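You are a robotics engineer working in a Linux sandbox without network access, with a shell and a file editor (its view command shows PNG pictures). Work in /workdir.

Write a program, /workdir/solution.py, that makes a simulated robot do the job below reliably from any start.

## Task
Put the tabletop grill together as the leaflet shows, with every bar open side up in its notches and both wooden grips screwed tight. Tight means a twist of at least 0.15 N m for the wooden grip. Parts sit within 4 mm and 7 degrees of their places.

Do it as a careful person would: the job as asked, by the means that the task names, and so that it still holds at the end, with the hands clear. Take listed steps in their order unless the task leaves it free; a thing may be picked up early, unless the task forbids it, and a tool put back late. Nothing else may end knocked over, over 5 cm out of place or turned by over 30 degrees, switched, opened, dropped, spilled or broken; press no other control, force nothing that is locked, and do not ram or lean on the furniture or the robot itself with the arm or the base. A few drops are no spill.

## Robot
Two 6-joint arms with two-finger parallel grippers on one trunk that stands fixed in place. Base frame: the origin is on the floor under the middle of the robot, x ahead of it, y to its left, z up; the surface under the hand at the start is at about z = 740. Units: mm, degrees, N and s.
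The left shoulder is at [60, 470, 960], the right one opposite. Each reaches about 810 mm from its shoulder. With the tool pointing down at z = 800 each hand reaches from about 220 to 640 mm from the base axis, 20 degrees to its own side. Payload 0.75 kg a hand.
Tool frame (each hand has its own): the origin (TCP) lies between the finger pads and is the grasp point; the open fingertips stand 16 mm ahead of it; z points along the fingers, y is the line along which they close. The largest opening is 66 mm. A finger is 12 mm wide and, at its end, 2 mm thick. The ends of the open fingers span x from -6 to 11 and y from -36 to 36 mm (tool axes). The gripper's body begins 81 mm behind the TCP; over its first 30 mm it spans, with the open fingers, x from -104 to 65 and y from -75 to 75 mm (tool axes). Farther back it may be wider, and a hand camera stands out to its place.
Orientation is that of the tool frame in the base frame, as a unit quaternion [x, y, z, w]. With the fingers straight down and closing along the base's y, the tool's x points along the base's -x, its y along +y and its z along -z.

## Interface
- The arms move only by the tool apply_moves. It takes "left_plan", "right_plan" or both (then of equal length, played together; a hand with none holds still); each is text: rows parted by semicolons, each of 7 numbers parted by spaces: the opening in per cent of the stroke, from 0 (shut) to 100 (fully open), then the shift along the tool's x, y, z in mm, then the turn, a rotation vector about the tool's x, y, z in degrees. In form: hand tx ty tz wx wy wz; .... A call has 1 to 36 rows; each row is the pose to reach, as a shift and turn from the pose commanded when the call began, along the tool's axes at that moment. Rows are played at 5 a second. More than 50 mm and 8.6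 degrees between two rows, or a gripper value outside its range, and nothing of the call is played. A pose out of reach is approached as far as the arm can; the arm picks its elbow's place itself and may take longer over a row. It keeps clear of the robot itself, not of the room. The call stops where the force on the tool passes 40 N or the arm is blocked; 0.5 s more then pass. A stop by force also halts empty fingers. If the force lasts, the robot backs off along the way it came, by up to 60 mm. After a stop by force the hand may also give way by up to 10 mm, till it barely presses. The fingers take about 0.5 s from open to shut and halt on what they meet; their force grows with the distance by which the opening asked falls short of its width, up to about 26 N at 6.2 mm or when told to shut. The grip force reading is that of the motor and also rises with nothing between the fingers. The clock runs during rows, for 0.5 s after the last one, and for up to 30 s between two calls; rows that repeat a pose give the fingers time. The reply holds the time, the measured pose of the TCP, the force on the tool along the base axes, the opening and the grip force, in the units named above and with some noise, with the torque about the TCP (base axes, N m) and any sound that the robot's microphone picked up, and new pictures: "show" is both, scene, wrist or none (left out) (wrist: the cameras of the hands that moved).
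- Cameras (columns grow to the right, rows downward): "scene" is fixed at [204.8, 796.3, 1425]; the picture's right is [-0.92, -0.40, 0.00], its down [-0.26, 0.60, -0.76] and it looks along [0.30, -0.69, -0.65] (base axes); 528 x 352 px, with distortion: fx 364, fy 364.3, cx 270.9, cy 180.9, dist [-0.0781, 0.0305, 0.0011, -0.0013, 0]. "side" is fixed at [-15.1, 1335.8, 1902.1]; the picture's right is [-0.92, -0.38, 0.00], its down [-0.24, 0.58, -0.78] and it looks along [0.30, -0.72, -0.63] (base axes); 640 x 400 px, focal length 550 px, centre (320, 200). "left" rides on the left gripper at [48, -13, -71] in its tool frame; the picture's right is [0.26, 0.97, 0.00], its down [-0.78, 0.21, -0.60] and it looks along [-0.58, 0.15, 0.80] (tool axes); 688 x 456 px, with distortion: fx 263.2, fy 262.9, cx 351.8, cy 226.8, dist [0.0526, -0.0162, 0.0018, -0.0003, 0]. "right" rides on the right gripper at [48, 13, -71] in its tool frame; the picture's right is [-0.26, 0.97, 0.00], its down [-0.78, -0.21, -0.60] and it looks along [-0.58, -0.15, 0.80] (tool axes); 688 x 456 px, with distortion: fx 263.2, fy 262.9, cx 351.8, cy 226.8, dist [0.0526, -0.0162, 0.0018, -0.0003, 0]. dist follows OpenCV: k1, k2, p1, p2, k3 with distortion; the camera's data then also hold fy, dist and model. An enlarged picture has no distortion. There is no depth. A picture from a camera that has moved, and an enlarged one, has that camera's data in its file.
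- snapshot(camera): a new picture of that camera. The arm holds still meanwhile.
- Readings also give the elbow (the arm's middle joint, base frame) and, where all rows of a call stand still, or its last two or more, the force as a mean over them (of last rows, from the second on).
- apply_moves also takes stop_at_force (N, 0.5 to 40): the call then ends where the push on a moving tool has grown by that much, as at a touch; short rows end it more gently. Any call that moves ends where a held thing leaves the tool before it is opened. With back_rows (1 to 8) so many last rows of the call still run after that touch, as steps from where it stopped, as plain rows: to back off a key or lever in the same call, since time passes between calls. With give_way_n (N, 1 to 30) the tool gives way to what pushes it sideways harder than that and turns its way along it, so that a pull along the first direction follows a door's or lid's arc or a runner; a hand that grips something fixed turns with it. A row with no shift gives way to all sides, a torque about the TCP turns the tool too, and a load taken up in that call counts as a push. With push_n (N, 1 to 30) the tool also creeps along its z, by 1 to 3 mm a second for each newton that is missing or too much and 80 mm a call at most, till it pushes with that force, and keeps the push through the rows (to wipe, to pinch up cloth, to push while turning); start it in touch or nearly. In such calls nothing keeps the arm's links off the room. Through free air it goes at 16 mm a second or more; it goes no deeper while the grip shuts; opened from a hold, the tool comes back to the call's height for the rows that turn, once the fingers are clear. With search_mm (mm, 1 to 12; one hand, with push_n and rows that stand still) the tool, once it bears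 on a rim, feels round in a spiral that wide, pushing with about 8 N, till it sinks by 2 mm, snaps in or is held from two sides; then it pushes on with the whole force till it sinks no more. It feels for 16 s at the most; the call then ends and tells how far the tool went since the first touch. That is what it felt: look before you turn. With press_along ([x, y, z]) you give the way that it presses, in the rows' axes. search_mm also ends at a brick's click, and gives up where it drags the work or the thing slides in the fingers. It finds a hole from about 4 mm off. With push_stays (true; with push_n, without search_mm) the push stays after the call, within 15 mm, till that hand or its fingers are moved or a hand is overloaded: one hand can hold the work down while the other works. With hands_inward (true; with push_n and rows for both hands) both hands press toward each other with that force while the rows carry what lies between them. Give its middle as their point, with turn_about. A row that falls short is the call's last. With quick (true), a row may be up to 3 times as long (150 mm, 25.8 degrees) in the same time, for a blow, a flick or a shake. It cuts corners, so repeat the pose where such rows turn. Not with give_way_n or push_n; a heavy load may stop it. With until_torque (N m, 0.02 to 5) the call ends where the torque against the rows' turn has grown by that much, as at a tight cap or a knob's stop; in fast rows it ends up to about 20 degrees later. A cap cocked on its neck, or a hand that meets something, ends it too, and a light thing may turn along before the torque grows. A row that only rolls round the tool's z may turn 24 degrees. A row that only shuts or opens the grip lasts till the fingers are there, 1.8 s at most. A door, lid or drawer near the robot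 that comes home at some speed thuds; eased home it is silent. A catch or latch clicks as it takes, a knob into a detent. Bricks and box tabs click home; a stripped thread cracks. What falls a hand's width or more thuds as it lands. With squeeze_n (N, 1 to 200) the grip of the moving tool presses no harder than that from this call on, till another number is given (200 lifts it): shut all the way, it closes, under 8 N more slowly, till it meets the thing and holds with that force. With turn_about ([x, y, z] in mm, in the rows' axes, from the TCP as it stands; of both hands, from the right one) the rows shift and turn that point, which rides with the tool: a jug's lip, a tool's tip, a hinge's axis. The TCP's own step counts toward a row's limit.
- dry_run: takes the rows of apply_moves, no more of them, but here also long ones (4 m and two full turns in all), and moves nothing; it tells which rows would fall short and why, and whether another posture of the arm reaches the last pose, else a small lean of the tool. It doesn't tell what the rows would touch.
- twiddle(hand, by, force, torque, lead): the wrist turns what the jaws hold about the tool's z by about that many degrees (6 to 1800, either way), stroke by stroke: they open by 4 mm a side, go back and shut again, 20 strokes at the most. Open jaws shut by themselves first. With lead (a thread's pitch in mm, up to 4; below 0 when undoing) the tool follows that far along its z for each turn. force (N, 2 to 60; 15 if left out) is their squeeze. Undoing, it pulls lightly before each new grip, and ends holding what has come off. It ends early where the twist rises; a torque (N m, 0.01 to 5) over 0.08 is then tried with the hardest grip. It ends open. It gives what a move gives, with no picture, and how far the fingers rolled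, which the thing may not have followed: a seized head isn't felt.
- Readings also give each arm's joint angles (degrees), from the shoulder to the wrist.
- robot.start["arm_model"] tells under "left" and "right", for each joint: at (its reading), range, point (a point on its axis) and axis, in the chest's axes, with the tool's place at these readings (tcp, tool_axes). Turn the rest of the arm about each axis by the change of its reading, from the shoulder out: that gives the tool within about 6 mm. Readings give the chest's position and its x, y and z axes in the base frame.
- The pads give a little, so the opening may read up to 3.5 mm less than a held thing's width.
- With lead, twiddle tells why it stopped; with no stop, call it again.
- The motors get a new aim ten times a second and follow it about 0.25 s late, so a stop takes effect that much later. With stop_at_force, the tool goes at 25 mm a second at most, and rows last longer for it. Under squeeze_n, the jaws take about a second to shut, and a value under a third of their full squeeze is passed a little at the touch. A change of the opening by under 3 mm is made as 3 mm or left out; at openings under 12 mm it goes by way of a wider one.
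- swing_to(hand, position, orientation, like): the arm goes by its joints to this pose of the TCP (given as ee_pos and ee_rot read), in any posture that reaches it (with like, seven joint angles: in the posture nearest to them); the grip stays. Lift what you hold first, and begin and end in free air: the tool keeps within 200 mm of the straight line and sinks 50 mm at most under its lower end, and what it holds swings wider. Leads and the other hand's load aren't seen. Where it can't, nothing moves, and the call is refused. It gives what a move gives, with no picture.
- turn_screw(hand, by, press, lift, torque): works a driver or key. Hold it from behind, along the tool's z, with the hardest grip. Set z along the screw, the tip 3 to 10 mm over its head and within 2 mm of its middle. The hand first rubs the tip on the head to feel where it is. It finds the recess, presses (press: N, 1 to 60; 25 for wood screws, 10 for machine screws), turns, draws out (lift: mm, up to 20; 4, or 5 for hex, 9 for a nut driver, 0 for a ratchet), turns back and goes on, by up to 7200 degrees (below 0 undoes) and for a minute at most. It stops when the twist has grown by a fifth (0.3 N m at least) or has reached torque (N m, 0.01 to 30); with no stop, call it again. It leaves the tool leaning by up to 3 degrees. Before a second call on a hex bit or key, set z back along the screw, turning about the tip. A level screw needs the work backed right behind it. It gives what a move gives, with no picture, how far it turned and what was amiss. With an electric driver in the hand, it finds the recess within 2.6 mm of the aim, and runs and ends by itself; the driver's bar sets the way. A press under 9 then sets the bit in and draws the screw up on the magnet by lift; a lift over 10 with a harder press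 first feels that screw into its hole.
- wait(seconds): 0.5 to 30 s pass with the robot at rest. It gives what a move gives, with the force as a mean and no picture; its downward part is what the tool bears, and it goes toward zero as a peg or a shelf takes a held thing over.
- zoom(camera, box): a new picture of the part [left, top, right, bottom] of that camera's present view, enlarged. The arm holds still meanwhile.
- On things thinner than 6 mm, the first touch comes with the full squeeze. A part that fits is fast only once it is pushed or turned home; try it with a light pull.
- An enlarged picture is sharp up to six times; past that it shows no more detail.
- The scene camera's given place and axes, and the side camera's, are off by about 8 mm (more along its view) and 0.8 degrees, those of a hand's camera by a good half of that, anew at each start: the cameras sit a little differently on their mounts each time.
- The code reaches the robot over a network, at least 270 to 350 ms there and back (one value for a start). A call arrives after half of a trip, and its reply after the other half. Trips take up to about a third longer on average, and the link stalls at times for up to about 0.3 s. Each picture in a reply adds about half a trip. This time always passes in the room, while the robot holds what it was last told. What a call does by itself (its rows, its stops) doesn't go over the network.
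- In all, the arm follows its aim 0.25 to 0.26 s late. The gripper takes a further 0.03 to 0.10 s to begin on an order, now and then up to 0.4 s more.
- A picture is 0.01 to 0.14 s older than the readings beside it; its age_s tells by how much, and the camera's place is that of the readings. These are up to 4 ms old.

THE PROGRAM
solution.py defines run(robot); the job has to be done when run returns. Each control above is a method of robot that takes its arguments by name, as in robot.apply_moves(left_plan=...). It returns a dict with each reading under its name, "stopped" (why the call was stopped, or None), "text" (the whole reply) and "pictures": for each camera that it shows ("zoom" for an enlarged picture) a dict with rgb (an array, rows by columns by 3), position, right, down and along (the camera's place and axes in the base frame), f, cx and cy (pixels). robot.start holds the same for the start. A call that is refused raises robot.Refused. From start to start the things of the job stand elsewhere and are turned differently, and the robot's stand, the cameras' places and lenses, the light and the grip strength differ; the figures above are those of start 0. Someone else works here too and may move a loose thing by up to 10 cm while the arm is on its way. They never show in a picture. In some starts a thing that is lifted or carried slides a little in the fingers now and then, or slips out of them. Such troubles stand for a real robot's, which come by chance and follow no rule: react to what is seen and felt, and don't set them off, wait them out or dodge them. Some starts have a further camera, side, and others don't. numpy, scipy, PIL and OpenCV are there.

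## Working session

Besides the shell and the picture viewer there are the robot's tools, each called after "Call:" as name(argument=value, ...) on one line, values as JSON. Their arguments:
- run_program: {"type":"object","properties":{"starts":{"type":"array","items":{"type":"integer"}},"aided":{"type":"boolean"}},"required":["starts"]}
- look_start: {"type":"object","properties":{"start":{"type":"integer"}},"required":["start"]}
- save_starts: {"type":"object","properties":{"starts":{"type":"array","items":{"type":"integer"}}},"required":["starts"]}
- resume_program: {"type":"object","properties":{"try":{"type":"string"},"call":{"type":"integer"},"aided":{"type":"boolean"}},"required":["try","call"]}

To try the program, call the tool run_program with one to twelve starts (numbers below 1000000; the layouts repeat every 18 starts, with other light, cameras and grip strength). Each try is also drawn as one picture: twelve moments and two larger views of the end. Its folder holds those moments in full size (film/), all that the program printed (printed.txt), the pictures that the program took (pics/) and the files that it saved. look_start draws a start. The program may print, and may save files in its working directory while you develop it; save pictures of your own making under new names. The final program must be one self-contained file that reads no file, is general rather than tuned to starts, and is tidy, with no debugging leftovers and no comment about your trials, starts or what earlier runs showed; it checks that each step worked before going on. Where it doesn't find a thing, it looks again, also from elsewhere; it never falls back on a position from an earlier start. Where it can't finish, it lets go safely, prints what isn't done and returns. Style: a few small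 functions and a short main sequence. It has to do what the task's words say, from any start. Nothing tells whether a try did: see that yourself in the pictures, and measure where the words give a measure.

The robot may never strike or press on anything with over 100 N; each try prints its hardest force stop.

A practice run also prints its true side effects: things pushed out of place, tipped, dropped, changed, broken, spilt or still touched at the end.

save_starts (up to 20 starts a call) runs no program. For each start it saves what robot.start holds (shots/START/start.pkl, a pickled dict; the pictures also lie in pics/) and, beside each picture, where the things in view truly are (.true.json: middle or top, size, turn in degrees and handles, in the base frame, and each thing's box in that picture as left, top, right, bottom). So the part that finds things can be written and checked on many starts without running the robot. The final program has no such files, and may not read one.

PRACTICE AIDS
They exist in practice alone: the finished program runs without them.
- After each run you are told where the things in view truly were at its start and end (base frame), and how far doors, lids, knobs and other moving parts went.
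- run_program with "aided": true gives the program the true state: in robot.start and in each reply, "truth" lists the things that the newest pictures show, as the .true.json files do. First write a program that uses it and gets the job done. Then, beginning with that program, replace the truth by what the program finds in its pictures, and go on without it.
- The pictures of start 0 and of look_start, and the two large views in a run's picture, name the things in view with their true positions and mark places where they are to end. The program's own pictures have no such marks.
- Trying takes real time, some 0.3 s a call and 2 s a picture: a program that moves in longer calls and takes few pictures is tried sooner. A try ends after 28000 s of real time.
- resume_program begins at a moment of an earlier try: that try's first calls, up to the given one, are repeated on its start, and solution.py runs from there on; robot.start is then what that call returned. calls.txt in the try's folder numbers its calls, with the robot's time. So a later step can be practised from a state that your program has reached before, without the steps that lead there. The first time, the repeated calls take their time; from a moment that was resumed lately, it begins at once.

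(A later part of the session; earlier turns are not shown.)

```bash
cd /workdir; cat src/d_world.py src/e_parts.py src/f_search.py
```

```text
# ---------------------------------------------------------------- what is known of arms and things

FINGERS = finger_shape()
OPEN, FULL_SQUEEZE = 66.0, 200


@functools.lru_cache(None)
def gripper_shape(width, solids=None):
    return Shape(gripper_solids(width)[:solids], spacing=50)


def variance(spread):
    return np.diag(np.square(np.array(spread, float)))


class Arm:
    """An arm's readings and errors: offsets of its six joints, of its base and of its camera."""

    def __init__(self, name, start):
        self.name, self.side = name, 1 if name == "right" else -1
        self.errors, self.slot, self.mount = np.zeros(18), None, camera_mount(self.side)
        self.aim, self.sense, self.trim, self.opening, self.held = None, np.zeros(6), np.zeros(6), OPEN, None
        self.adrift, self.squeeze = False, FULL_SQUEEZE
        self.sample = Picture(start["pictures"][name])
        self.cast = self.colour_cast()
        self.read(start)
        self.bias = (self.given_tool(start["pictures"][name]) - forward(self.side, self.q))[:3, 3]

    def colour_cast(self):
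        """The fingers serve as a grey card."""
        spots = np.concatenate(mirrored([np.linspace((4, 34, 4), (12, 44, -32), 20)], 1))
        colour = np.median(self.sample.at(self.sample.log, self.sample.project(carry(inv(self.mount), spots))[None])[0], 0)
        return colour - colour.mean()

    def read(self, reply):
        """The joint readings are coarse, so the finer reading of the tool's place sharpens them."""
        q = np.delete(reply[self.name + "_joint angles"], 2)
        tcp = forward(self.side, q)[:3, 3]
        J = (adjoint(shift(*-tcp)) @ jacobian(self.side, q))[3:]
        self.q = q + np.linalg.pinv(J) @ (reply[self.name + "_ee_pos"] - tcp)
        self.width, self.torque = reply[self.name + "_grip_width"], reply[self.name + "_torque"]

    def given_tool(self, data):
        axes = Rotation.from_matrix(np.column_stack([data["right"], data["down"], data["along"]]))
        return frame([*axes.as_rotvec() / DEG, *data["position"]]) @ inv(self.mount)

    def base(self):
        return shift(*shoulder(self.side)) @ frame(self.errors[6:12]) @ shift(*-shoulder(self.side))

    def tool(self, q=None):
        """Where the tool truly is at these joint readings."""
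        return self.base() @ forward(self.side, (self.q if q is None else q) + self.errors[:6])

    def joints(self, tool):
        """The joint readings at which the tool truly is at this pose."""
        return inverse(self.side, inv(self.base()) @ tool) - self.errors[:6]

    def lens(self):
        return self.mount @ frame(self.errors[12:])

    def tool_slopes(self, q):
        return np.hstack([jacobian(self.side, q + self.errors[:6]), adjoint(shift(*shoulder(self.side))), np.zeros((6, 6))])

    def first_doubt(self):
        """The hand may be turned by some degrees against its reading, but is shifted by some millimetres only."""
        doubt = variance([1.2, 0.8, 0.8, 2.5, 2, 2.5, 0.15, 0.15, 0.05, 2, 2, 1.2, 0.5, 0.5, 0.5, 4, 4, 8])
        middle = shift(400, -100 * self.side, 800)
        G = (adjoint(inv(middle)) @ self.tool_slopes(inverse(self.side, middle @ turn("y", 180))))[3:]
        return inv(inv(doubt) + G.T @ G / 5 ** 2)


class Thing:
    """pose is in the base frame, in the tool's axes while an arm holds the thing, and None while it is lost.
    tight counts how often in a row a grip was felt to be tight."""

    def __init__(self, kind):
        self.kind, self.pose, self.holder, self.grasp, self.slot, self.tight = kind, None, None, None, None, 0
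        self.last, self.source, self.failures, self.misses = (450, 0), None, 0, 0

    @property
    def shape(self):
        return self.kind.shape

    def where(self):
        return self.holder.tool() @ self.pose if self.holder else self.pose

    def bears(self, poses):
        return (abs(inv(self.pose) @ poses)[..., :2, 3] < self.shape.high[:2]).all(-1)

    def lose(self):
        if self.pose is not None:
            self.last = tuple(self.where()[:2, 3])
        if self.holder:
            self.holder.held = None
        self.pose, self.holder, self.tight = None, None, 0


View = collections.namedtuple("View", "picture arm q width")


def camera_of(view):
    return view.arm.tool(view.q) @ view.arm.lens()


class World:
    """A Kalman filter over the errors of both arms and the poses of all things."""

    def __init__(self, robot, arms, things):
        self.robot, self.arms, self.things, self.barriers, self.table = robot, arms, things, [], None
        self.box, self.board, self.rack = things[:3]
        self.tries = collections.Counter()
        ends = np.cumsum([18] * len(arms) + [6] * len(things))
        for member, first, end in zip(arms + things, [0, *ends], ends):
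            member.slot = slice(first, end)
        self.doubt = np.eye(ends[-1])
        for arm in arms:
            self.doubt[arm.slot, arm.slot] = arm.first_doubt()

    def known(self, *but):
        return [thing for thing in self.things if thing.pose is not None and thing not in but]

    def riders(self, board):
        """The parts that stand on a board, or in the firebox."""
        parts = [thing for thing in self.known() if thing.kind.grasps and not thing.holder and not board.kind.grasps]
        return [part for part in parts if board.bears(part.pose)]

    def other(self, arm):
        return self.arms[arm is self.arms[0]]

    def save(self):
        return self.doubt.copy(), [arm.errors.copy() for arm in self.arms], [thing.pose for thing in self.things]

    def restore(self, saved):
        self.doubt = saved[0].copy()
        for arm, errors in zip(self.arms, saved[1]):
            arm.errors = errors.copy()
        for thing, pose in zip(self.things, saved[2]):
            thing.pose = pose

    def put(self, thing, pose, spread):
        """Starts anew on a thing's pose; spread is along the base's axes, or the tool's for a held thing."""
        thing.pose, thing.misses = pose, 0
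        self.doubt[thing.slot] = self.doubt[:, thing.slot] = 0
        self.doubt[thing.slot, thing.slot] = self.own_axes(thing, spread)

    def loosen(self, thing, spread):
        """Allows that a thing has moved, together with what stands on it."""
        G = np.zeros((len(self.doubt), 6))
        for other in [thing] + self.riders(thing):
            G[other.slot] = adjoint(inv(other.pose) @ thing.pose)
        self.doubt += G @ self.own_axes(thing, spread) @ G.T

    def drift(self, arm, travelled):
        """An arm's errors are not quite the same in another posture."""
        joints = slice(arm.slot.start, arm.slot.start + 6)
        self.doubt[joints, joints] += variance([0.03, 0.04, 0.04, 0.1, 0.1, 0.1]) * min(1, travelled.max() / 40)

    def own_axes(self, thing, spread):
        middle = carry(thing.pose, thing.shape.middle[None])[0]
        A = adjoint(inv(thing.pose) @ shift(*middle))
        return A @ variance(spread) @ A.T

    def relative(self, view, thing):
        """A thing's pose in a view, and how it depends on all unknowns."""
        camera, G = camera_of(view), np.zeros((6, len(self.doubt)))
        place = view.arm.tool(view.q) @ thing.pose if thing.holder is view.arm else thing.where()
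        A = adjoint(inv(place))
        G[:, thing.slot] = np.eye(6)
        G[:, view.arm.slot][:, 12:] = -A @ adjoint(camera)
        if thing.holder is not view.arm:
            G[:, view.arm.slot] -= A @ view.arm.tool_slopes(view.q)
            if thing.holder:
                G[:, thing.holder.slot] += A @ thing.holder.tool_slopes(thing.holder.q)
        return inv(camera) @ place, G

    def screens(self, view, *but):
        """Whatever may stand between the camera and a thing."""
        back = inv(camera_of(view))
        hands = [(gripper_shape(round(view.width), 2), inv(view.arm.lens()), 1.0)]
        hands += [(gripper_shape(round(arm.width)), back @ arm.tool(), 3.0) for arm in self.arms if arm is not view.arm]
        return hands + [(other.shape, back @ other.where(), -0.3) for other in self.known(*but)]

    def fit(self, view, thing, spread):
        pose, G = self.relative(view, thing)
        doubt = G @ self.doubt @ G.T + self.own_axes(thing, spread)
        return align(view.picture, thing.shape, pose, doubt, self.screens(view, thing))

    def learn(self, view, thing, fit, spread=None):
        """Takes a fit in. One that contradicts what was known shows that the thing has moved by up to spread."""
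        H, noise, total = fit.information, self.own_axes(thing, (0.05, 0.05, 0.05, 0.2, 0.2, 0.2)), 0
        pose, G = self.relative(view, thing)
        gap = step_of(inv(pose) @ fit.pose)
        if spread and gap @ solve(np.eye(6) + H @ (G @ self.doubt @ G.T + noise), H @ gap) > 20:
            self.loosen(thing, spread)
        for _ in range(3):
            gain = self.doubt @ G.T @ inv(np.eye(6) + H @ (G @ self.doubt @ G.T + noise))
            change = gain @ (fit.pull + H @ (gap + (G * total).sum(1))) - total
            total = total + change
            for arm in self.arms:
                arm.errors += change[arm.slot]
            for other in self.known():
                other.pose = other.pose @ frame(change[other.slot])
            shrink = gain @ H @ G @ self.doubt
            pose, G = self.relative(view, thing)
            gap = step_of(inv(pose) @ fit.pose)
        self.doubt -= (shrink + shrink.T) / 2

    def learn_mount(self, arm, pictures):
        """The fingers alone stay sharp in the mean of an arm's pictures."""
        picture = copy.copy(pictures[0])
        picture.log = np.log(np.mean([np.exp(p.log) for p in pictures], 0))
        mount = slice(arm.slot.start + 12, arm.slot.stop)
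        A = adjoint(arm.mount)
        fit = max((align(picture, FINGERS, inv(arm.mount @ shift(z=z)), A @ self.doubt[mount, mount] @ A.T)
                   for z in (-8, 0, 8)), key=lambda fit: fit.quality)
        arm.errors[12:] = step_of(inv(fit.pose @ arm.mount))
        self.doubt[mount, mount] = variance((0.25, 0.25, 0.25, 0.35, 0.35, 0.4))
        return fit.quality > 0.65


# ---------------------------------------------------------------- the parts and their places

Kind = collections.namedtuple("Kind", "name shape tint core least stances spins grasps seats", defaults=[(), ()])
Grasp = collections.namedtuple("Grasp", "tool opening width cost sink", defaults=[0])

GREY, RED, AMBER = np.array([-6, 0, 6, 1.8]), np.array([3, -3, 0, -1.7]), np.array([2, 0, -2, -0.7])
ANY_COLOUR = np.array([0, 0, 0, 0.5])
ONE_WAY, BOTH_WAYS, ALL_ROUND = turn("z", [0]), turn("z", [0, 180]), turn("z", np.arange(0, 360, 15))
RACK_SEATS, HOLDER_SEATS, PEG_SEATS = shift(0, np.arange(-90, 91, 30), 14.5), shift(0, [56, 94], 8), shift(125, [-35, -85], 8)


def loaded(carrier, part, seats):
    return Shape(carrier.solids + [carry(seat, solid) for seat in seats for solid in part.solids], spacing=6)


def pinches(offsets, ys, z, opening, width, cost=0):
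    """Grasps across a long part with the fingertips down to height z; the hand may lean along the part."""
    return [Grasp(shift(x, y, z + abs(lean) / 14) @ turn("y", 180 + lean) @ shift(-4, 0, -16), opening, width,
                  cost + (lean / 25) ** 2 + 1.5 * (x / max(1, *offsets)) ** 2)
            for x in offsets for y in ys for lean in range(-40, 41, 8)]


def floor_pinches(shape, rolls):
    """Grasps from above across a long part that has rolled over. The fingertips sink until they touch what it lies on."""
    grasps = []
    for roll in rolls:
        points = carry(turn("x", roll), shape.skin)
        ys = points[abs(points[:, 0]) < 25, 1]
        floor, width = turn("x", -roll) @ shift(0, (ys.min() + ys.max()) / 2, points[:, 2].min()), np.ptp(ys)
        grasps += [grasp._replace(tool=floor @ grasp.tool, sink=2.5) for grasp in pinches((-15, 15), [0], 3, round(width) + 9, width, 4)]
    return grasps


def round_grasps(z, depth, leans, opening, width):
    """Grasps across a round part's axis at height z, with the fingertips depth beyond that point."""
    return [Grasp(shift(z=z) @ turn("y", 180 + lean) @ shift(-3 * (lean != 0), 0, depth - 16), opening, width, 0)
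            for lean in leans]


def along(half, y, z):
    return block(np.linspace(-half, half, 8 // len(y)), y, [z])


BOX = Kind("firebox", FIREBOX, GREY, along(100, (-30, 65), 60), 0.5, ONE_WAY, ONE_WAY)
PARTS_BOARD = Kind("parts board", loaded(BOARD, BEARER, HOLDER_SEATS), GREY, along(110, (56, 94), 26), 0.4, ONE_WAY, ONE_WAY)
BAR_RACK = Kind("bar rack", loaded(RACK, BAR, RACK_SEATS), GREY, along(70, (-60, 60), 24), 0.4, ONE_WAY, BOTH_WAYS)
COAL_PAN = Kind("coal pan", PAN, GREY, along(72, (-25, 25), 10), 0.52, ONE_WAY, BOTH_WAYS,
                pinches((-8, 0, 8), [0], 20, 22, 5.6), shift([0], 17.5, 50))
GREASE_CUP = Kind("grease cup", CUP, RED, block((-9, 9), (-9, 9), (8, 26)), 0.25, turn("y", [0, 90]), ALL_ROUND,
                  round_grasps(26, 6, (0, 12, -12, 24, -24, 36, -36), 46, 34)
                  + round_grasps(17, 6, (45, -45, 65, -65, 90, -90, 115, -115, 135, -135), 46, 34),
                  shift([0], -78.5, 19))
GREASE_GUTTER = Kind("grease gutter", GUTTER, GREY, along(95, [0], 8), 0.55, turn("x", [0, 90, 180]), BOTH_WAYS,
                     pinches((-40, -20, 0, 20, 40), (-10.2, 10.2), 6, 11, 1.6) + floor_pinches(GUTTER, (90, -90, 180)),
                     shift([0], -70, 78.3))
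NOTCHED_BEARER = Kind("bearer", BEARER, GREY, along(115, [0], 18), 0.42, turn("x", [0, 90]), BOTH_WAYS,
                      pinches((-30, -15, 0, 15, 30), [0], 14, 18, 4) + pinches((-30, -15, 15, 30), [0], 20, 14, 4, 2)
                      + floor_pinches(BEARER, (90, -90)), shift(0, [67.5, -32.5], 72))
GRILL_BAR = Kind("bar", BAR, GREY, along(80, [0], 9), 0.55, turn("x", [0, 61, 90, 180]), BOTH_WAYS,
                 pinches((-30, -15, 0, 15, 30), [0], 8.5, 24, 16) + pinches((-20, 0, 20), (-7.35, 7.35), 9.5, 11, 1.3, 8)
                 + floor_pinches(BAR, (61, -61, 90, -90, 180)), shift(np.arange(-90, 91, 30), 17.5, 100) @ turn("z", 90))
WOODEN_GRIP = Kind("wooden grip", GRIP, AMBER, block((-6, 6), (-6, 6), (6, 40)), 0.55, turn("y", [0, 90]), ALL_ROUND,
                   round_grasps(43, 6, [0], 38, 27.6) + round_grasps(36, 7, (25, -25, 40, -40, 50, -50, 65, -65, 90, -90), 38, 27.6)
                   + round_grasps(28, 7, (115, -115, 135, -135), 38, 27.6)
                   + [Grasp(shift(z=25) @ turn("z", a) @ turn("x", 90) @ shift(-3, 0, -9 - a / 4), 62, 50, 2) for a in (0, 5, 10)],
                   shift([-168, 168], 0, 19))
LEAFLET_ORDER = (COAL_PAN, GREASE_CUP, GREASE_GUTTER, NOTCHED_BEARER, GRILL_BAR, WOODEN_GRIP)


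# ---------------------------------------------------------------- searching

FAR = 650
SLACK, SEATED, ANYHOW = (0.1, 0.1, 0.1, 0.4, 0.4, 0.4), (1.5, 1.5, 1, 2, 2, 1), (6, 6, 4, 6, 6, 4)
LEVEL, FLAT = (0.02, 0.02, 2, 8, 8, 0.05), (0.7, 0.7, 4, 6, 6, 0.7)


class Relief:
    """The height of whatever stands on the table, on a grid of one millimetre."""

    def __init__(self, solids):
< truncated 29 characters >ll((1600, 1000), TABLE, np.float32)}
        for solid in sorted(solids, key=lambda solid: solid[:, 2].max()):
            cv2.fillConvexPoly(self.maps[0], cv2.convexHull(self.cells(solid)), solid[:, 2].max())

    @staticmethod
    def cells(points):
        return np.clip(points[..., :2] + (0.5, 800.5), 0, (999, 1599)).astype(np.int32)

    def room(self, points, margin=0):
        """How far each row of points could sink if all that stands there were wider by margin."""
        if margin not in self.maps:
            self.maps[margin] = cv2.dilate(self.maps[0], cv2.getStructuringElement(cv2.MORPH_ELLIPSE, (2 * margin + 1,) * 2))
        cells = self.cells(points)
        return (points[..., 2] - self.maps[margin][cells[..., 1], cells[..., 0]]).min(-1)


def relief_of(things, solids=()):
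    return Relief([carry(thing.pose, s) for thing in things if not thing.holder for s in thing.shape.solids] + list(solids))


def lowered(relief, shape, poses):
    """The poses at which a shape comes to rest when it is let down from the given ones."""
    return shift(z=-relief.room(carry(poses, shape.skin[::1 + len(shape.skin) // 60]))) @ poses


def settled(relief, shape, poses):
    """As lowered, but a long part also tips along its length until its middle lies lowest."""
    pitches = np.arange(-30, 31, 2) if shape.high[0] > 50 else np.zeros(1)
    points = carry(poses, shape.skin[::1 + len(shape.skin) // 200])
    pivots = shift(*carry(poses, shape.middle[None])[:, 0].T) @ turn("z", heading(poses))
    rooms, levers = relief.room(points[..., None, :]), carry(inv(pivots), points)[..., 0]
    sinks = np.array([(rooms - levers * np.tan(pitch * DEG)).min(1) - 0.02 * abs(pitch) for pitch in pitches])
    return shift(z=-sinks.max(0)) @ pivots @ turn("y", pitches[sinks.argmax(0)]) @ inv(pivots) @ poses


def settled_in_sight(relief, shape, poses, eye):
    """Resting poses whose middles stay about on the lines of sight to those of the given ones."""
    for _ in range(2):
        before, after = (carry(T, shape.middle[None])[:, 0] for T in (poses, settled(relief, shape, poses)))
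        poses = shift(*((eye - before) * ((after - before) / (eye - before))[:, 2:]).T) @ poses
    return settled(relief, shape, poses)


def edge_scores(picture, shape, poses, blur):
    """A rough match of many poses: it takes all edges that face the camera as seen."""
    some = slice(500 if shape.smooth.mean() > 0.5 else 200)
    ray = -(poses[:, None, :3, 3] @ poses[:, :3, :3]) - shape.points[some]
    a, b = (ray * shape.n1[some]).sum(2), (ray * shape.n2[some]).sum(2)
    facing = np.where(shape.smooth[some], a * b < 0, np.maximum(a, b) >= 0)
    points = carry(poses, shape.points[some])
    normals = picture.normals(points, shape.along[some] @ np.swapaxes(poses[:, :3, :3], 1, 2))
    return picture.rate(picture.project(points), normals * facing[..., None], blur) / (facing.mean(1) + 1e-3)


def edges_of(world, view, thing, *but):
    """The points and directions of a thing's edges that a view should show, in the camera's axes."""
    pose = world.relative(view, thing)[0]
    shown = visible(view.picture, thing.shape, pose, world.screens(view, thing, *but))
    return carry(pose, thing.shape.points[shown]), thing.shape.along[shown] @ pose[:3, :3].T


def unexplained(world, view, *but):
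    """The view's picture without the edges of the things that are known."""
    edges = [edges_of(world, view, thing, *but) for thing in world.known(*but)]
    points = [np.zeros((0, 3))] + [points + step * along for points, along in edges for step in (-1.5, 0, 1.5)]
    return view.picture.without(view.picture.project(np.concatenate(points)))


def borrows(world, thing, views):
    """Whether most of the edges that speak for a thing belong to other things."""
    rates = np.zeros(2)
    for view in views:
        points, along = edges_of(world, view, thing)
        for k, picture in enumerate((view.picture, unexplained(world, view, thing)) if len(points) else ()):
            rates[k] += picture.rate(picture.project(points)[None], picture.normals(points, along)[None], 1)[0]
    return rates[1] < 0.45 * rates[0]


def promise(picture, kind, poses):
    """How much the colour inside a thing at each pose suits it, that round it does not, and edges run along a long part."""
    middle, half = kind.core.mean(0), np.ptp(kind.core, axis=0) / 2 + 12 + kind.shape.radius / 6
    rim, core = middle + half * np.delete(block((-1, 0, 1), (-1, 0, 1), [0]), 4, 0), carry(poses, kind.core)
    contrast = picture.tint(core, kind.tint) - 0.5 * picture.tint(carry(poses, rim), kind.tint)
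    if not kind.grasps or kind.spins is ALL_ROUND:
        return contrast
    return contrast + 2 * picture.rate(picture.project(core), picture.normals(core, poses[:, None, :3, 0]), 7)


def starting_poses(world, view, kind, relief, area):
    """Resting poses within an area (x, y, radius) at which the picture looks roughly like a kind of thing."""
    picture, back, middle, radius = view.picture, inv(camera_of(view)), kind.core.mean(0), kind.shape.radius
    x, y = grid(*(c + np.arange(-area[2], area[2], 3 + radius / 40) for c in area[:2]))
    spots = np.column_stack([x, y, middle[2] - relief.room(np.column_stack([x, y, 0 * x])[:, None])])[(x > 185) & (x < 850)]
    probes = [[0, 0, 0]] if radius < 150 else circle(0, 0, 0, 20, 6)
    spots = spots[picture.tint(carry(back, spots[:, None] + probes), kind.tint) > (0.05 if radius < 150 else -0.3)]
    spots = spots[unhidden(picture, carry(back, spots), world.screens(view))]
    if kind.grasps:
        spots = spots[(spots[:, 0] > world.table[:, 0].min() - 10) & (Relief(world.barriers).room(spots[:, None]) > 0)]
    yaws = np.arange(0, 360, max(3.6, 400 / radius))
    turns = np.concatenate([turn("z", yaws[yaws < 360 / (len(kind.spins) if stance[2, 2] > 0.9 else 1)]) @ stance
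                            for stance in kind.stances]) @ shift(*-middle)
    poses = [turns[:0]]
    for level in (spots[:, 2] < TABLE + middle[2] + 20, spots[:, 2] >= TABLE + middle[2] + 20):
        if level.any():
            tints = np.array([promise(picture, kind, back @ shift(*spots[level].T) @ T) for T in turns])
            j, i = np.unravel_index(np.argsort(-(tints + 0.2 * RANDOM.random(tints.shape)).ravel())[:3000], tints.shape)
            poses.append(shift(*spots[level][i].T) @ turns[j])
    return np.concatenate(poses)


def guesses(world, view, kind, area):
    """A few unlike resting poses that suit the picture's colours and unexplained edges best."""
    picture, back, shape = unexplained(world, view), inv(camera_of(view)), kind.shape
    relief = relief_of(world.known() if kind.grasps else [])
    poses, found = starting_poses(world, view._replace(picture=picture), kind, relief, area), []
    scale = picture.focal[0] / norm(carry(back, np.array([[*area[:2], TABLE]])))
    for size in (3, 2, 1, 1) if len(poses) else ():
        poses = np.concatenate([settled_in_sight(relief, shape, some, inv(back)[:3, 3]) for some in batches(poses)])
        scores = np.concatenate([edge_scores(picture, shape, some, np.ceil(size * scale * 2.5) / 2) for some in batches(back @ poses)])
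        found = distinct(poses, scores * (1 + picture.tint(carry(back @ poses, kind.core), kind.tint)), shape, 8 * size, 12 / size)
        pivots = np.repeat([pose @ shift(*shape.middle) for _, pose in found], 60, 0)
        steps = RANDOM.normal(size=(4, len(pivots))) * size * (np.arange(len(pivots)) % 60 > 0)
        places = shift(*pivots[:, :3, 3].T)
        poses = shift(*steps[:2] * 0.7) @ places @ turn("z", steps[2] * 50 / shape.radius) @ inv(places) @ pivots
        poses = poses @ shift(steps[3] * shape.high[0] / 25) @ shift(*-shape.middle)
    return found[:3]


def distinct(poses, scores, shape, count, apart):
    """The best poses with their scores, leaving out those close to a better one."""
    ends = carry(poses, np.array([shape.middle, shape.high]))
    scores, found = scores.copy(), []
    while len(found) < count and scores.max() > -9:
        best = scores.argmax()
        found.append((scores[best], poses[best]))
        scores[norm(ends - ends[best], axis=2).max(1) < apart] = -9
    return found


def shows_much(world, view, thing):
    pose = world.relative(view, thing)[0]
    return norm(pose[:3, 3]) < FAR and len(edges_of(world, view, thing)[0]) > 0.35 * len(thing.shape.seen_from(inv(pose)[:3, 3]))


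def confirm(world, thing, pose, spread, views, needed):
    """Places a thing and refines its pose in the views; returns the evidence for it, if so many of them bear it out.
    Close views count most. A pose that is unusual, or in the air, counts less."""
    world.put(thing, pose, spread)
    marks, kind = [], thing.kind
    for view in views:
        fit = shows_much(world, view, thing) and world.fit(view, thing, SLACK)
        if fit:
            tint = view.picture.tint(carry(fit.pose, kind.core)[None], kind.tint)[0]
            marks.append((fit.count, fit.quality, tint, view.picture.focal[0] / norm(fit.pose[:3, 3])))
            if fit.quality > 0.8 * kind.least:
                world.learn(view, thing, fit)
    count, quality, tint, scale = np.reshape(marks, (-1, 4)).T
    if (quality > kind.least).sum() < needed or tint.mean() < 0 or count @ (quality - kind.least) < 0 or overlaps(world, thing):
        return 0
    evidence = (count * scale / scale.mean()) @ (quality - 0.8 * kind.least)
    points = carry(thing.pose, thing.shape.skin)
    if kind.grasps and (points[:, 2].min() < TABLE - 8 or borrows(world, thing, views)):
        return 0
    if not kind.grasps or spread is SEATED:
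        return evidence
    floats = relief_of(world.known(thing)).room(points, 2) > 3
    return evidence * 0.9 ** sum([spread is ANYHOW, pose[2, 2] < 0.8, floats, floats])


def overlaps(world, thing):
    """Whether a thing would take the room of another of its own sort, part or board. The pan has room for others."""
    points = carry(thing.pose, thing.shape.skin[::10])
    for other in world.known(thing):
        own = carry(inv(other.where()), points)
        alike = bool(other.kind.grasps) == bool(thing.kind.grasps) and other.kind is not COAL_PAN
        if alike and ((own > other.shape.low) & (own < other.shape.high)).all(1).mean() > 0.15:
            return True
    return False


def hunt(world, thing, trials, views, needed=1, least=0):
    """Settles on the best of the trials, each a pose, its spread and the view to begin with. True if one suits."""
    thing.pose = None
    before = world.save()
    best = (least, before)
    for pose, spread, first in trials:
        evidence = confirm(world, thing, pose, spread, [first] + [view for view in views if view is not first], needed)
        if evidence > best[0]:
            best = (evidence, world.save())
        world.restore(before)
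    world.restore(best[1])
    return thing.pose is not None


def lies_flat(relief, shape, poses):
    """Whether all that is under a shape is level with its underside."""
    points = carry(poses, shape.skin[::1 + len(shape.skin) // 60])
    points[..., 2] = points[..., 2].min(-1, keepdims=True)
    return abs(relief.room(points[..., None, :])).max(-1) < 1.5


def leeway(relief, kind, pose):
    """How far the true pose may be from a guess at which a thing rests."""
    return LEVEL if not kind.grasps else FLAT if lies_flat(relief, kind.shape, pose) else ANYHOW


def trials_in(world, views, kind, area):
    relief = relief_of(world.known())
    found = [(score, pose, view) for view in views for score, pose in guesses(world, view, kind, area)]
    found.sort(key=lambda guess: -guess[0])
    return [(pose, leeway(relief, kind, pose), view) for score, pose, view in found
            if score > (0.6 if kind.grasps else 0.35) * found[0][0]]


def leaning(world, views, kind, area):
    """Trials for a long part, which may lean on anything: lines in space along which all views show unexplained edges,
    refined by a random search."""
    if len(views) < 2 or not kind.grasps or kind.shape.high[0] < 86:
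        return []
    shape, relief, count = kind.shape, obstacles(world), 600 * area[2] + 30000
    eyes = [(unexplained(world, view), inv(camera_of(view))) for view in views]
    scales = [picture.focal[0] / norm(carry(back, np.array([[*area[:2], TABLE + 50]]))) for picture, back in eyes]
    x, y = (RANDOM.uniform(c - area[2], c + area[2], count) for c in area[:2])
    poses = shift(x, y, TABLE + RANDOM.uniform(2, 125, count)) @ turn("z", RANDOM.uniform(0, 180, count))
    poses = poses @ turn("y", RANDOM.normal(0, 9, count))
    axis = carry(poses, block(np.linspace(-0.95, 0.95, 12) * shape.high[0], [0], [0]))
    rests = (x > world.table[:, 0].min() + 10) & (relief.room(axis) > 0) & (relief.room(axis, 10) < 20)
    poses, scores = poses[rests], 1
    for (picture, back), scale in zip(eyes, scales):
        points = carry(back, axis[rests])
        normals = picture.normals(points, (back @ poses)[:, None, :3, 0])
        scores = scores * (0.02 + picture.rate(picture.project(points), normals, np.ceil(6 * scale)).clip(0))
    found = distinct(poses, scores, shape, 100, 35)
    for size in (3, 2.5, 2, 1.6, 1.3, 1, 0.8, 0.6):
        poses = np.repeat([pose for _, pose in found], 3000 // len(found), 0)
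        poses = poses @ frame(RANDOM.normal(size=(len(poses), 6)) * size * (3 * size ** 2 + 3, 1.2, 1.2, 8, 1.6, 1.6))
        rates = [edge_scores(picture, shape, back @ poses @ shift(*-shape.middle), np.ceil(size * scale * 2.5) / 2)
                 for (picture, back), scale in zip(eyes, scales)]
        found = distinct(poses, np.prod(np.clip(rates, 0.02, 1), 0), shape, 5 * size ** 2 + 8, 40)
    return [(pose @ shift(*-shape.middle), ANYHOW, views[-1]) for _, pose in found]


def best_fit(world, view, thing):
    """A known thing's fit in a view. A board that a wide view shows much better some way off has been pushed there."""
    fit = norm(world.relative(view, thing)[0][:3, 3]) < FAR and world.fit(view, thing, SLACK)
    wide = view.picture.focal[0] < 1.3 * view.arm.sample.focal[0]
    if fit and wide and not thing.kind.grasps and fit.count > 120 and fit.quality < 0.65:
        pushed = world.fit(view, thing, LEVEL)
        if pushed and pushed.count > 120 and pushed.quality > max(0.62, fit.quality + 0.17):
            world.loosen(thing, LEVEL)
            return pushed
    return fit


def observe(world, view, things=None):
    """Refines the known things that a view shows, and returns those that it bears out."""
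    matched = []
    for thing in things or world.known():
        fit = best_fit(world, view, thing)
        if fit and fit.count > 25 and fit.quality > thing.kind.least:
            world.learn(view, thing, fit, (2, 2, 2, 3, 3, 2) if thing.kind.grasps else (0, 0, 1, 3, 3, 0))
            matched.append(thing)
            thing.misses = 0
        elif fit and fit.count > 60 and shows_much(world, view, thing):
            thing.misses += 1
    return matched
```

```bash
cd /workdir; cat src/g_motion.py src/i_plan.py
```

```text
# ---------------------------------------------------------------- moving

HOME = np.array([10, -20, 100, 0, 90, 0.0])
HAND_BALLS = np.array([[0, 0, -200, 55], [0, 0, -145, 55], [0, 0, -95, 80], [-85, 0, -115, 42], [55, 0, -80, 38],
                       [0, 0, -45, 62], [0, 0, 0, 40]])
TRUNK = [block((0, 183), (-585, 585), (TABLE, 848))] + [lathe(*shoulder(side)[:2], [(radius, TABLE), (radius, top)])
                                                        for side in (-1, 1) for radius, top in ((115, 920), (75, 1100))]


class Trouble(Exception):
    """A step that did not go as planned."""


@functools.lru_cache(None)
def hand_points(width):
    solids = gripper_solids(width)
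    return np.concatenate([skin(solids[:2], 4), skin(solids[2:], 14)])


def bulk(arm):
    """Points on the hand and on what it holds, in the tool's axes."""
    if arm.held:
        return np.concatenate([hand_points(round(arm.width)), carry(arm.held.pose, arm.held.shape.skin)])
    return hand_points(round(max(arm.width, arm.opening)))


def obstacles(world, *but):
    return relief_of(world.known(*but), TRUNK + world.barriers)


def balls(arm, q):
    """Spheres round the forearm, the hand and what it holds."""
    frames, own = links(arm.side, q), HAND_BALLS
    if arm.held:
        own = np.concatenate([own, np.insert(carry(arm.held.pose, arm.held.kind.core), 3, 25, 1)])
    forearm = shift(z=np.arange(0, 300, 60))[:, :3, 3]
    return np.concatenate([carry(frames[2], forearm), carry(frames[5], own[:, :3])], -2), np.r_[[45] * 5, own[:, 3]]


def arm_gap(arm, q, other, other_q):
    (a, ra), (b, rb) = balls(arm, q), balls(other, other_q)
    return (norm(a[..., :, None, :] - b[..., None, :, :], axis=-1) - ra[:, None] - rb).min((-1, -2))


def order(world, control, **arguments):
    """Calls one of the robot's controls and takes the readings."""
    try:
        reply = getattr(world.robot, control)(**arguments)
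    except world.robot.Refused as refusal:
        raise Trouble(refusal)
    for arm in world.arms:
        arm.read(reply)
    return reply


def note_stop(arm, reply):
    """After a stop, or a pose out of reach, the commanded pose is no longer known well."""
    reason = reply["stopped"] or ("out of reach" in reply["text"] and "a pose was out of reach")
    if reason:
        arm.aim, arm.sense, arm.adrift = arm.q + lead(arm, arm.q, 0), np.zeros(6), True
        if arm.held and "left the tool" in reason:
            arm.held.lose()
    return reason


def lead(arm, q, sense):
    """How far ahead of each joint its aim lies while it turns in this sense. The shoulder's grows with its load."""
    load = 0.68 * np.sin((q[1] + 11) * DEG) + 0.41 * np.sin((q[1] + q[2]) * DEG)
    play, sag = np.array([[0.13, 0.47 + 0.78 * load, 0.38, 0.17, 0.19, 0.13], [0, 1.68 * load, 0.33, 0, 0.1, 0]])
    return sense * play - sag - arm.trim


def swing(world, arm, q):
    """Goes to joint angles by the robot's own means, after which the commanded pose is known."""
    aim = q + lead(arm, q, 0)
    T = forward(arm.side, aim)
    reply = order(world, "swing_to", hand=arm.name, position=T[:3, 3].tolist(), like=np.insert(q, 2, 0).tolist(),
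                  orientation=Rotation.from_matrix(T[:3, :3]).as_quat().tolist())
    arm.aim, arm.sense, arm.adrift = aim, np.zeros(6), False
    if note_stop(arm, reply):
        raise Trouble(reply["stopped"])


def command(world, arm, aims, **options):
    """Sends joint aims as rows; returns why the robot stopped, if it did."""
    for first in range(0, len(aims), 22):
        part = np.array(aims[first:first + 22])
        steps = step_of(inv(forward(arm.side, arm.aim)) @ forward(arm.side, part))
        rows = ";".join(" ".join(f"{v:.3f}" for v in (arm.opening / OPEN * 100, *step[3:], *step[:3])) for step in steps)
        reply = order(world, "apply_moves", squeeze_n=arm.squeeze, **{arm.name + "_plan": rows}, **options)
        arm.aim = part[-1]
        if reason := note_stop(arm, reply):
            return reason


def between(arm, start, end, stride=45):
    """Joint angles on the way from start to end, at most stride apart."""
    T = forward(arm.side, np.linspace(start, end, 9))
    steps = step_of(inv(T[:-1]) @ T[1:])
    count = 8 * max(norm(steps[:, 3:], axis=1).max() / stride, norm(steps[:, :3], axis=1).max() / 7.5)
    return list(np.linspace(start, end, int(count) + 2)[1:])


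def follow(world, arm, path, onward=False):
    """Goes along joint angles, each joint led by as much as it trails. onward builds on the lead that it has now."""
    at, aims = arm.q, [arm.aim]
    extra = onward * (arm.aim - at - lead(arm, at, arm.sense))
    for q in path:
        moves = abs(q - at) > 0.03
        arm.sense, at = np.where(moves, np.sign(q - at), arm.sense), np.where(moves, q, at)
        aims += between(arm, aims[-1], at + lead(arm, at, arm.sense) + extra, 25 if arm.held else 45)
    world.drift(arm, abs(np.diff([arm.q, *path], axis=0)).sum(0))
    if reason := command(world, arm, aims[1:] + aims[-1:] * (not onward)):
        raise Trouble(reason)


def line(arm, start, end, stride):
    step = step_of(inv(start) @ end)
    count = int(max(norm(step[3:]) / stride, norm(step[:3]) / 5)) + 1
    return list(arm.joints(start @ frame(np.outer(np.arange(1, count + 1) / count, step))))


def nudge(world, arm, tool, marks, least=0.55):
    """A short step that brings marks (tool axes) to where they are at a tool pose.
    Shoulder and elbow have much play, so they turn back only for more than least degrees."""
    points, twists, weights = carry(arm.tool(), marks), arm.tool_slopes(arm.q)[:, :6].T, (1, 1, 0.5)
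    J = ((np.cross(twists[:, None, :3] * DEG, points) + twists[:, None, 3:]) * weights).reshape(6, -1).T
    error = ((carry(tool, marks) - points) * weights).ravel()
    if abs(error).max() > 60:
        raise Trouble("the hand is far from its place")
    step = np.linalg.lstsq(J, error, rcond=None)[0]
    free = (step * arm.sense >= 0) | (abs(step) > (0, least, least, 0, 0, 0))
    follow(world, arm, [arm.q + np.linalg.lstsq(J * free, error, rcond=None)[0]], onward=True)


def settle(world, arm, tool, marks, within):
    """Corrects in free air until the marks are at their places."""
    for _ in range(4):
        if norm((carry(arm.tool(), marks) - carry(tool, marks)) * (1, 1, 0.3), axis=1).max() < within:
            break
        nudge(world, arm, tool, marks)


def is_home(arm):
    return norm(arm.q - HOME) < 5


def is_in_way(arm, path, other):
    """Whether a path leads near the other arm, and nearer than at its start."""
    gaps = arm_gap(arm, np.array([arm.q, *path]), other, other.q)
    return gaps.min() < min(15, gaps[0] - 3)


def way(arm, goal, relief, other=None):
    """The lowest clear path to joint angles, if there is one: straight up, across by the joints, straight down."""
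    points, ends = bulk(arm), arm.tool(np.array([arm.q, goal]))
    heights = (0, 25, 50, 80, 120, 170, 230, 300)
    for up, down in sorted(itertools.product(heights, heights), key=sum):
        rise = line(arm, ends[0], shift(z=up) @ ends[0], 8 if arm.held else 15) if up else [arm.q]
        fall = line(arm, ends[1], shift(z=down) @ ends[1], 25)[::-1] if down else []
        across = between(arm, rise[-1], (fall + [goal])[0], 15)
        path = rise + across[2::3] + fall + [goal]
        if joint_room(np.array(path)).min() < -6 or other and is_in_way(arm, path, other):
            continue
        if relief.room(carry(arm.tool(np.array(rise[-1:] + across)), points), 10).min() > 12:
            return path


def travel(world, arm, goal):
    """Goes to joint angles through free air. The other arm makes room if it can, or else is gone round."""
    if arm.adrift:
        arm.adrift = False
        swing(world, arm, arm.joints(shift(z=20) @ arm.tool()).clip(JOINT_LOW - 3, JOINT_HIGH))
    other, relief = world.other(arm), obstacles(world)
    path = way(arm, goal, relief)
    if path and not is_home(other) and is_in_way(arm, path, other):
        with contextlib.suppress(Trouble):
            if goal is not HOME and not other.held:
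                travel(world, other, HOME)
        path = path if is_home(other) else way(arm, goal, relief, other)
    if path is None:
        raise Trouble("no clear way")
    follow(world, arm, path)
    arm.trim += 0.1 * (arm.q - goal).clip(-0.5, 0.5) * (abs(path[0] - goal) > 3)


def set_opening(world, arm, opening):
    """Lets the arm go slack where it is and moves the fingers."""
    arm.opening, arm.sense = opening, 0.5 * arm.sense
    aims = between(arm, arm.aim, arm.q + lead(arm, arm.q, arm.sense))
    command(world, arm, aims + aims[-1:])


# ---------------------------------------------------------------- planning grasps

RELAY_COST = 9
HOVER = shift(z=-75)
FLOORS = TABLE + np.array([0, 8, 17, 50])
Step = collections.namedtuple("Step", "cost arm grasp board place final")


def as_grasped(kind, poses, grasp):
    """The poses and the grasp to go by in taking parts that all lie the same way up. A round part's spin is free.
    A thin wall that lies over is taken at a slant, and the fingers roll it up as they shut."""
    up = poses[0, 2, :3]
    lean = np.degrees(np.arctan2(up[1], up[2]))
    if kind.spins is ALL_ROUND and up[2] < 0.95:
        return poses @ turn("z", np.degrees(np.arctan2(up[1], up[0]))), grasp
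    if grasp.width < 5 and 46 < abs(lean) < 130:
        y, z = (grasp.tool @ shift(4, 0, 16))[1:3, 3]
        wall, depth = shift(0, abs(y) * np.sign(lean), (z + kind.shape.high[2]) / 2), kind.shape.high[2] - z
        opening = round(depth * np.tan(min(44, abs(lean) - 46) * DEG) + grasp.width + 7.5)
        return poses @ wall @ turn("x", 46 * np.sign(lean) - lean) @ inv(wall), grasp._replace(opening=opening)
    return poses, grasp


def tool_costs(arm, tools, opening, relief):
    """How awkward each tool pose is; infinite where it is out of reach or the hand has no room.
    A stretched arm cannot make fine moves."""
    costs = np.full(tools.shape[:-2], np.inf)
    able = tools[tools[..., 2, 2] < -0.55]
    q, lifted, drawn = (arm.joints(T) for T in (able, shift(z=30) @ able, able @ HOVER))
    room = np.min([joint_room(q), joint_room(lifted) + 3, joint_room(drawn) + 3], 0)
    awkward = 8 / (abs(room) + 2) + (np.maximum(0, 52 - q[:, 2]) / 6) ** 2 + 6 * (1 + able[:, 2, 2] + able[:, 2, 1] ** 2)
    costs[tools[..., 2, 2] < -0.55] = np.where(room > 0, awkward, np.inf)
    for some in batches(np.argwhere(costs < np.inf)):
        hands = carry(tools[tuple(some.T)], hand_points(opening))
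        drawn = carry(tools[tuple(some.T)] @ HOVER, hand_points(OPEN)[::8])
        snug = relief.room(hands, 1)
        cramped = 25.0 * (snug < 1.5) + 2 * (relief.room(hands, 3) < 1.5) + (relief.room(hands, 8) < 3)
        costs[tuple(some.T)] += np.where((snug < -0.5) | (relief.room(drawn, 3) < 1.5), np.inf, cramped)
    return costs


def best_tools(arm, kind, poses, grasp, relief):
    """For each pose of a part, the least awkward tool pose for a grasp, and its cost."""
    tools = poses[:, None] @ kind.spins @ grasp.tool
    costs = tool_costs(arm, tools, grasp.opening, relief)
    costs += abs(arm.joints(tools)[..., 5]) / 300
    return tools[np.arange(len(poses)), costs.argmin(1)], costs.min(1)


def grasp_costs(world, thing, poses):
    """The cost of the best grasp on a part at each of these poses."""
    relief = obstacles(world, thing)
    return np.min([grasp.cost + best_tools(arm, thing.kind, *as_grasped(thing.kind, poses, grasp), relief)[1]
                   for arm in world.arms for grasp in thing.kind.grasps], 0)


def level_places(world, kind, stance, relief):
    """Places with a flat and free floor for a part, away from parts that tip or roll; most lie midway between the arms."""
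    count, outline = 4000, ConvexHull(world.table).equations
    x, y, yaw = RANDOM.uniform(230, 650, count), RANDOM.normal(0, 220, count), RANDOM.uniform(0, 360, count)
    poses = lowered(relief, kind.shape, shift(x, y) @ turn("z", yaw) @ stance)
    points = carry(poses, kind.shape.skin[::1 + len(kind.shape.skin) // 60])
    points[..., 2] = points[..., 2].min(1, keepdims=True)
    free = lies_flat(relief, kind.shape, poses) & (relief.room(points, 10) > -1) & (abs(points[:, :1, 2] - FLOORS).min(1) < 1.5)
    for other in world.known():
        if other.kind.spins is ALL_ROUND and not other.holder:
            free &= norm(points[..., :2] - carry(other.pose, other.shape.middle[None])[:, :2], axis=-1).min(1) > 65
    on_table = (points[..., :2] @ outline[:, :2].T + outline[:, 2]).max((1, 2)) < -25
    return poses[free & on_table][:160]


def bridges(world, kind, stance, relief):
    """Places for a long part across the firebox's rim or, if it is to lie over, across two bars that sit side by side."""
    x, yaw, flip = grid(np.arange(-60, 61, 30), (70, 90, 110), (0, 180))
    spots = [*shift(x, 17.5, 95) @ turn("z", yaw + flip), *shift(0, [0, 17.5, 35] * 2, 95) @ turn("z", [0, 180] * 3)]
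    spots = list(world.box.pose @ spots[:None if kind is NOTCHED_BEARER else len(x)])
    bars = [bar.pose for bar in world.known() if bar.kind is GRILL_BAR and not bar.holder and bar.pose[2, 2] > 0.99]
    for one, other in itertools.combinations(bars if stance[2, 2] < 0.9 or kind is GRILL_BAR else [], 2):
        x, y, z = (inv(one) @ other)[:3, 3]
        if abs(x) < 10 and 50 < abs(y) < 130 and abs(z) < 3:
            level = shift(*one[:3, 3]) @ turn("z", heading(one))
            spots += list(level @ shift([-35, 0, 35] * 2, y / 2, BAR.high[2]) @ turn("z", [90, -90] * 3))
    corners = carry(stance, kind.shape.corners)
    poses = spots @ shift(0, -corners[:, 1].mean(), -corners[:, 2].min()) @ stance
    return poses[relief.room(carry(poses, kind.shape.skin), 3) > -2]


def relay_places(world, thing, relief):
    """Where a part can be set down to be taken anew, in groups of one stance each. A channel that lies on its back is
    set down so far over that it falls on its side; a bearer that lies flat is laid where a finger gets under it."""
    kind = thing.kind
    if kind.spins is ALL_ROUND:
        groups = [level_places(world, kind, stance, relief) for stance in kind.stances]
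    elif kind is GRILL_BAR or kind is NOTCHED_BEARER:
        groups = [np.reshape(free_seats(world, kind), (-1, 4, 4))]
    else:
        groups = [level_places(world, kind, ONE_WAY[0], relief)]
    if kind is GREASE_GUTTER:
        groups.append(bridges(world, kind, ONE_WAY[0], relief))
    if thing.where()[2, 2] < 0.65 and kind is NOTCHED_BEARER:
        groups.append(bridges(world, kind, kind.stances[1], relief))
    elif thing.where()[2, 2] < 0.65 and (kind is GRILL_BAR or kind is GREASE_GUTTER):
        for lift, stance in ((0, kind.stances[1]), (7, turn("x", 125))):
            groups.append(shift(z=lift) @ np.concatenate([places(world, kind, stance, relief) for places in (level_places, bridges)]))
    return [group for group in groups if len(group)]


def step_to(world, cost, arm, grasp, target, final=False):
    """A step whose target goes by the board that bears it."""
    board = next((board for board in world.known() if not board.kind.grasps and board.bears(target)), world.box)
    return Step(cost, arm, grasp, board, inv(board.pose) @ target, final)


def route(world, thing, goal, ahead=False):
    """The first step of the cheapest way to bring a part to its goal, with up to three relays. After failures other ways
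    get a chance. A part that is made ready ahead of its turn has to wait beside the firebox."""
    kind, relief = thing.kind, obstacles(world, thing)
    ways = [(arm, grasp) for arm in world.arms for grasp in kind.grasps]
    if thing.holder:
        ways.append((thing.holder, thing.grasp._replace(tool=inv(thing.pose))))

    def putting(poses):
        return np.array([best_tools(arm, kind, poses, grasp, relief)[1] for arm, grasp in ways])

    def taking(poses):
        return own[:, None] + [best_tools(arm, kind, *as_grasped(kind, poses, grasp), relief)[1] for arm, grasp in ways]

    own = np.array([grasp.cost for _, grasp in ways]) + 2 * thing.failures * RANDOM.random(len(ways))
    last_leg = putting(goal[None])[:, 0]
    if kind is WOODEN_GRIP:
        last_leg += [0 if grasp.tool[2, 2] < -0.99 else np.inf for _, grasp in ways]
    begin = np.r_[np.full(len(ways) - 1, np.inf), 0] if thing.holder else taking(thing.pose[None])[:, 0]
    direct = last_leg + (np.inf if ahead and (thing.holder or world.box.bears(thing.pose)) else 0)
    onward, targets = direct, np.array([goal] * len(ways))
    groups = relay_places(world, thing, relief) if (begin + direct).min() > RELAY_COST + 3 and begin.min() < np.inf else []
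    if groups:
        places, puts = np.concatenate(groups), [putting(group) for group in groups]
        takes = np.hstack([own[:, None] + costs if kind.spins is ALL_ROUND or group[0, 2, 2] > 0.9 else taking(group)
                           for group, costs in zip(groups, puts)])
        rest = (takes + last_leg[:, None]).min(0) + np.where(ahead & world.box.bears(places), np.inf, 0)
        for _ in range(3):
            by_relay = np.hstack(puts) + rest + RELAY_COST
            rest = np.minimum(rest, (takes + by_relay.min(1, keepdims=True)).min(0))
        onward = np.minimum(direct, by_relay.min(1))
        targets[onward < direct] = places[by_relay.argmin(1)][onward < direct]
    best = (begin + onward).argmin()
    arm, grasp = ways[best]
    target = best_tools(arm, kind, targets[[best]], grasp, relief)[0][0] @ inv(grasp.tool)
    return step_to(world, (begin + onward)[best], arm, grasp, target, onward[best] == direct[best])
```

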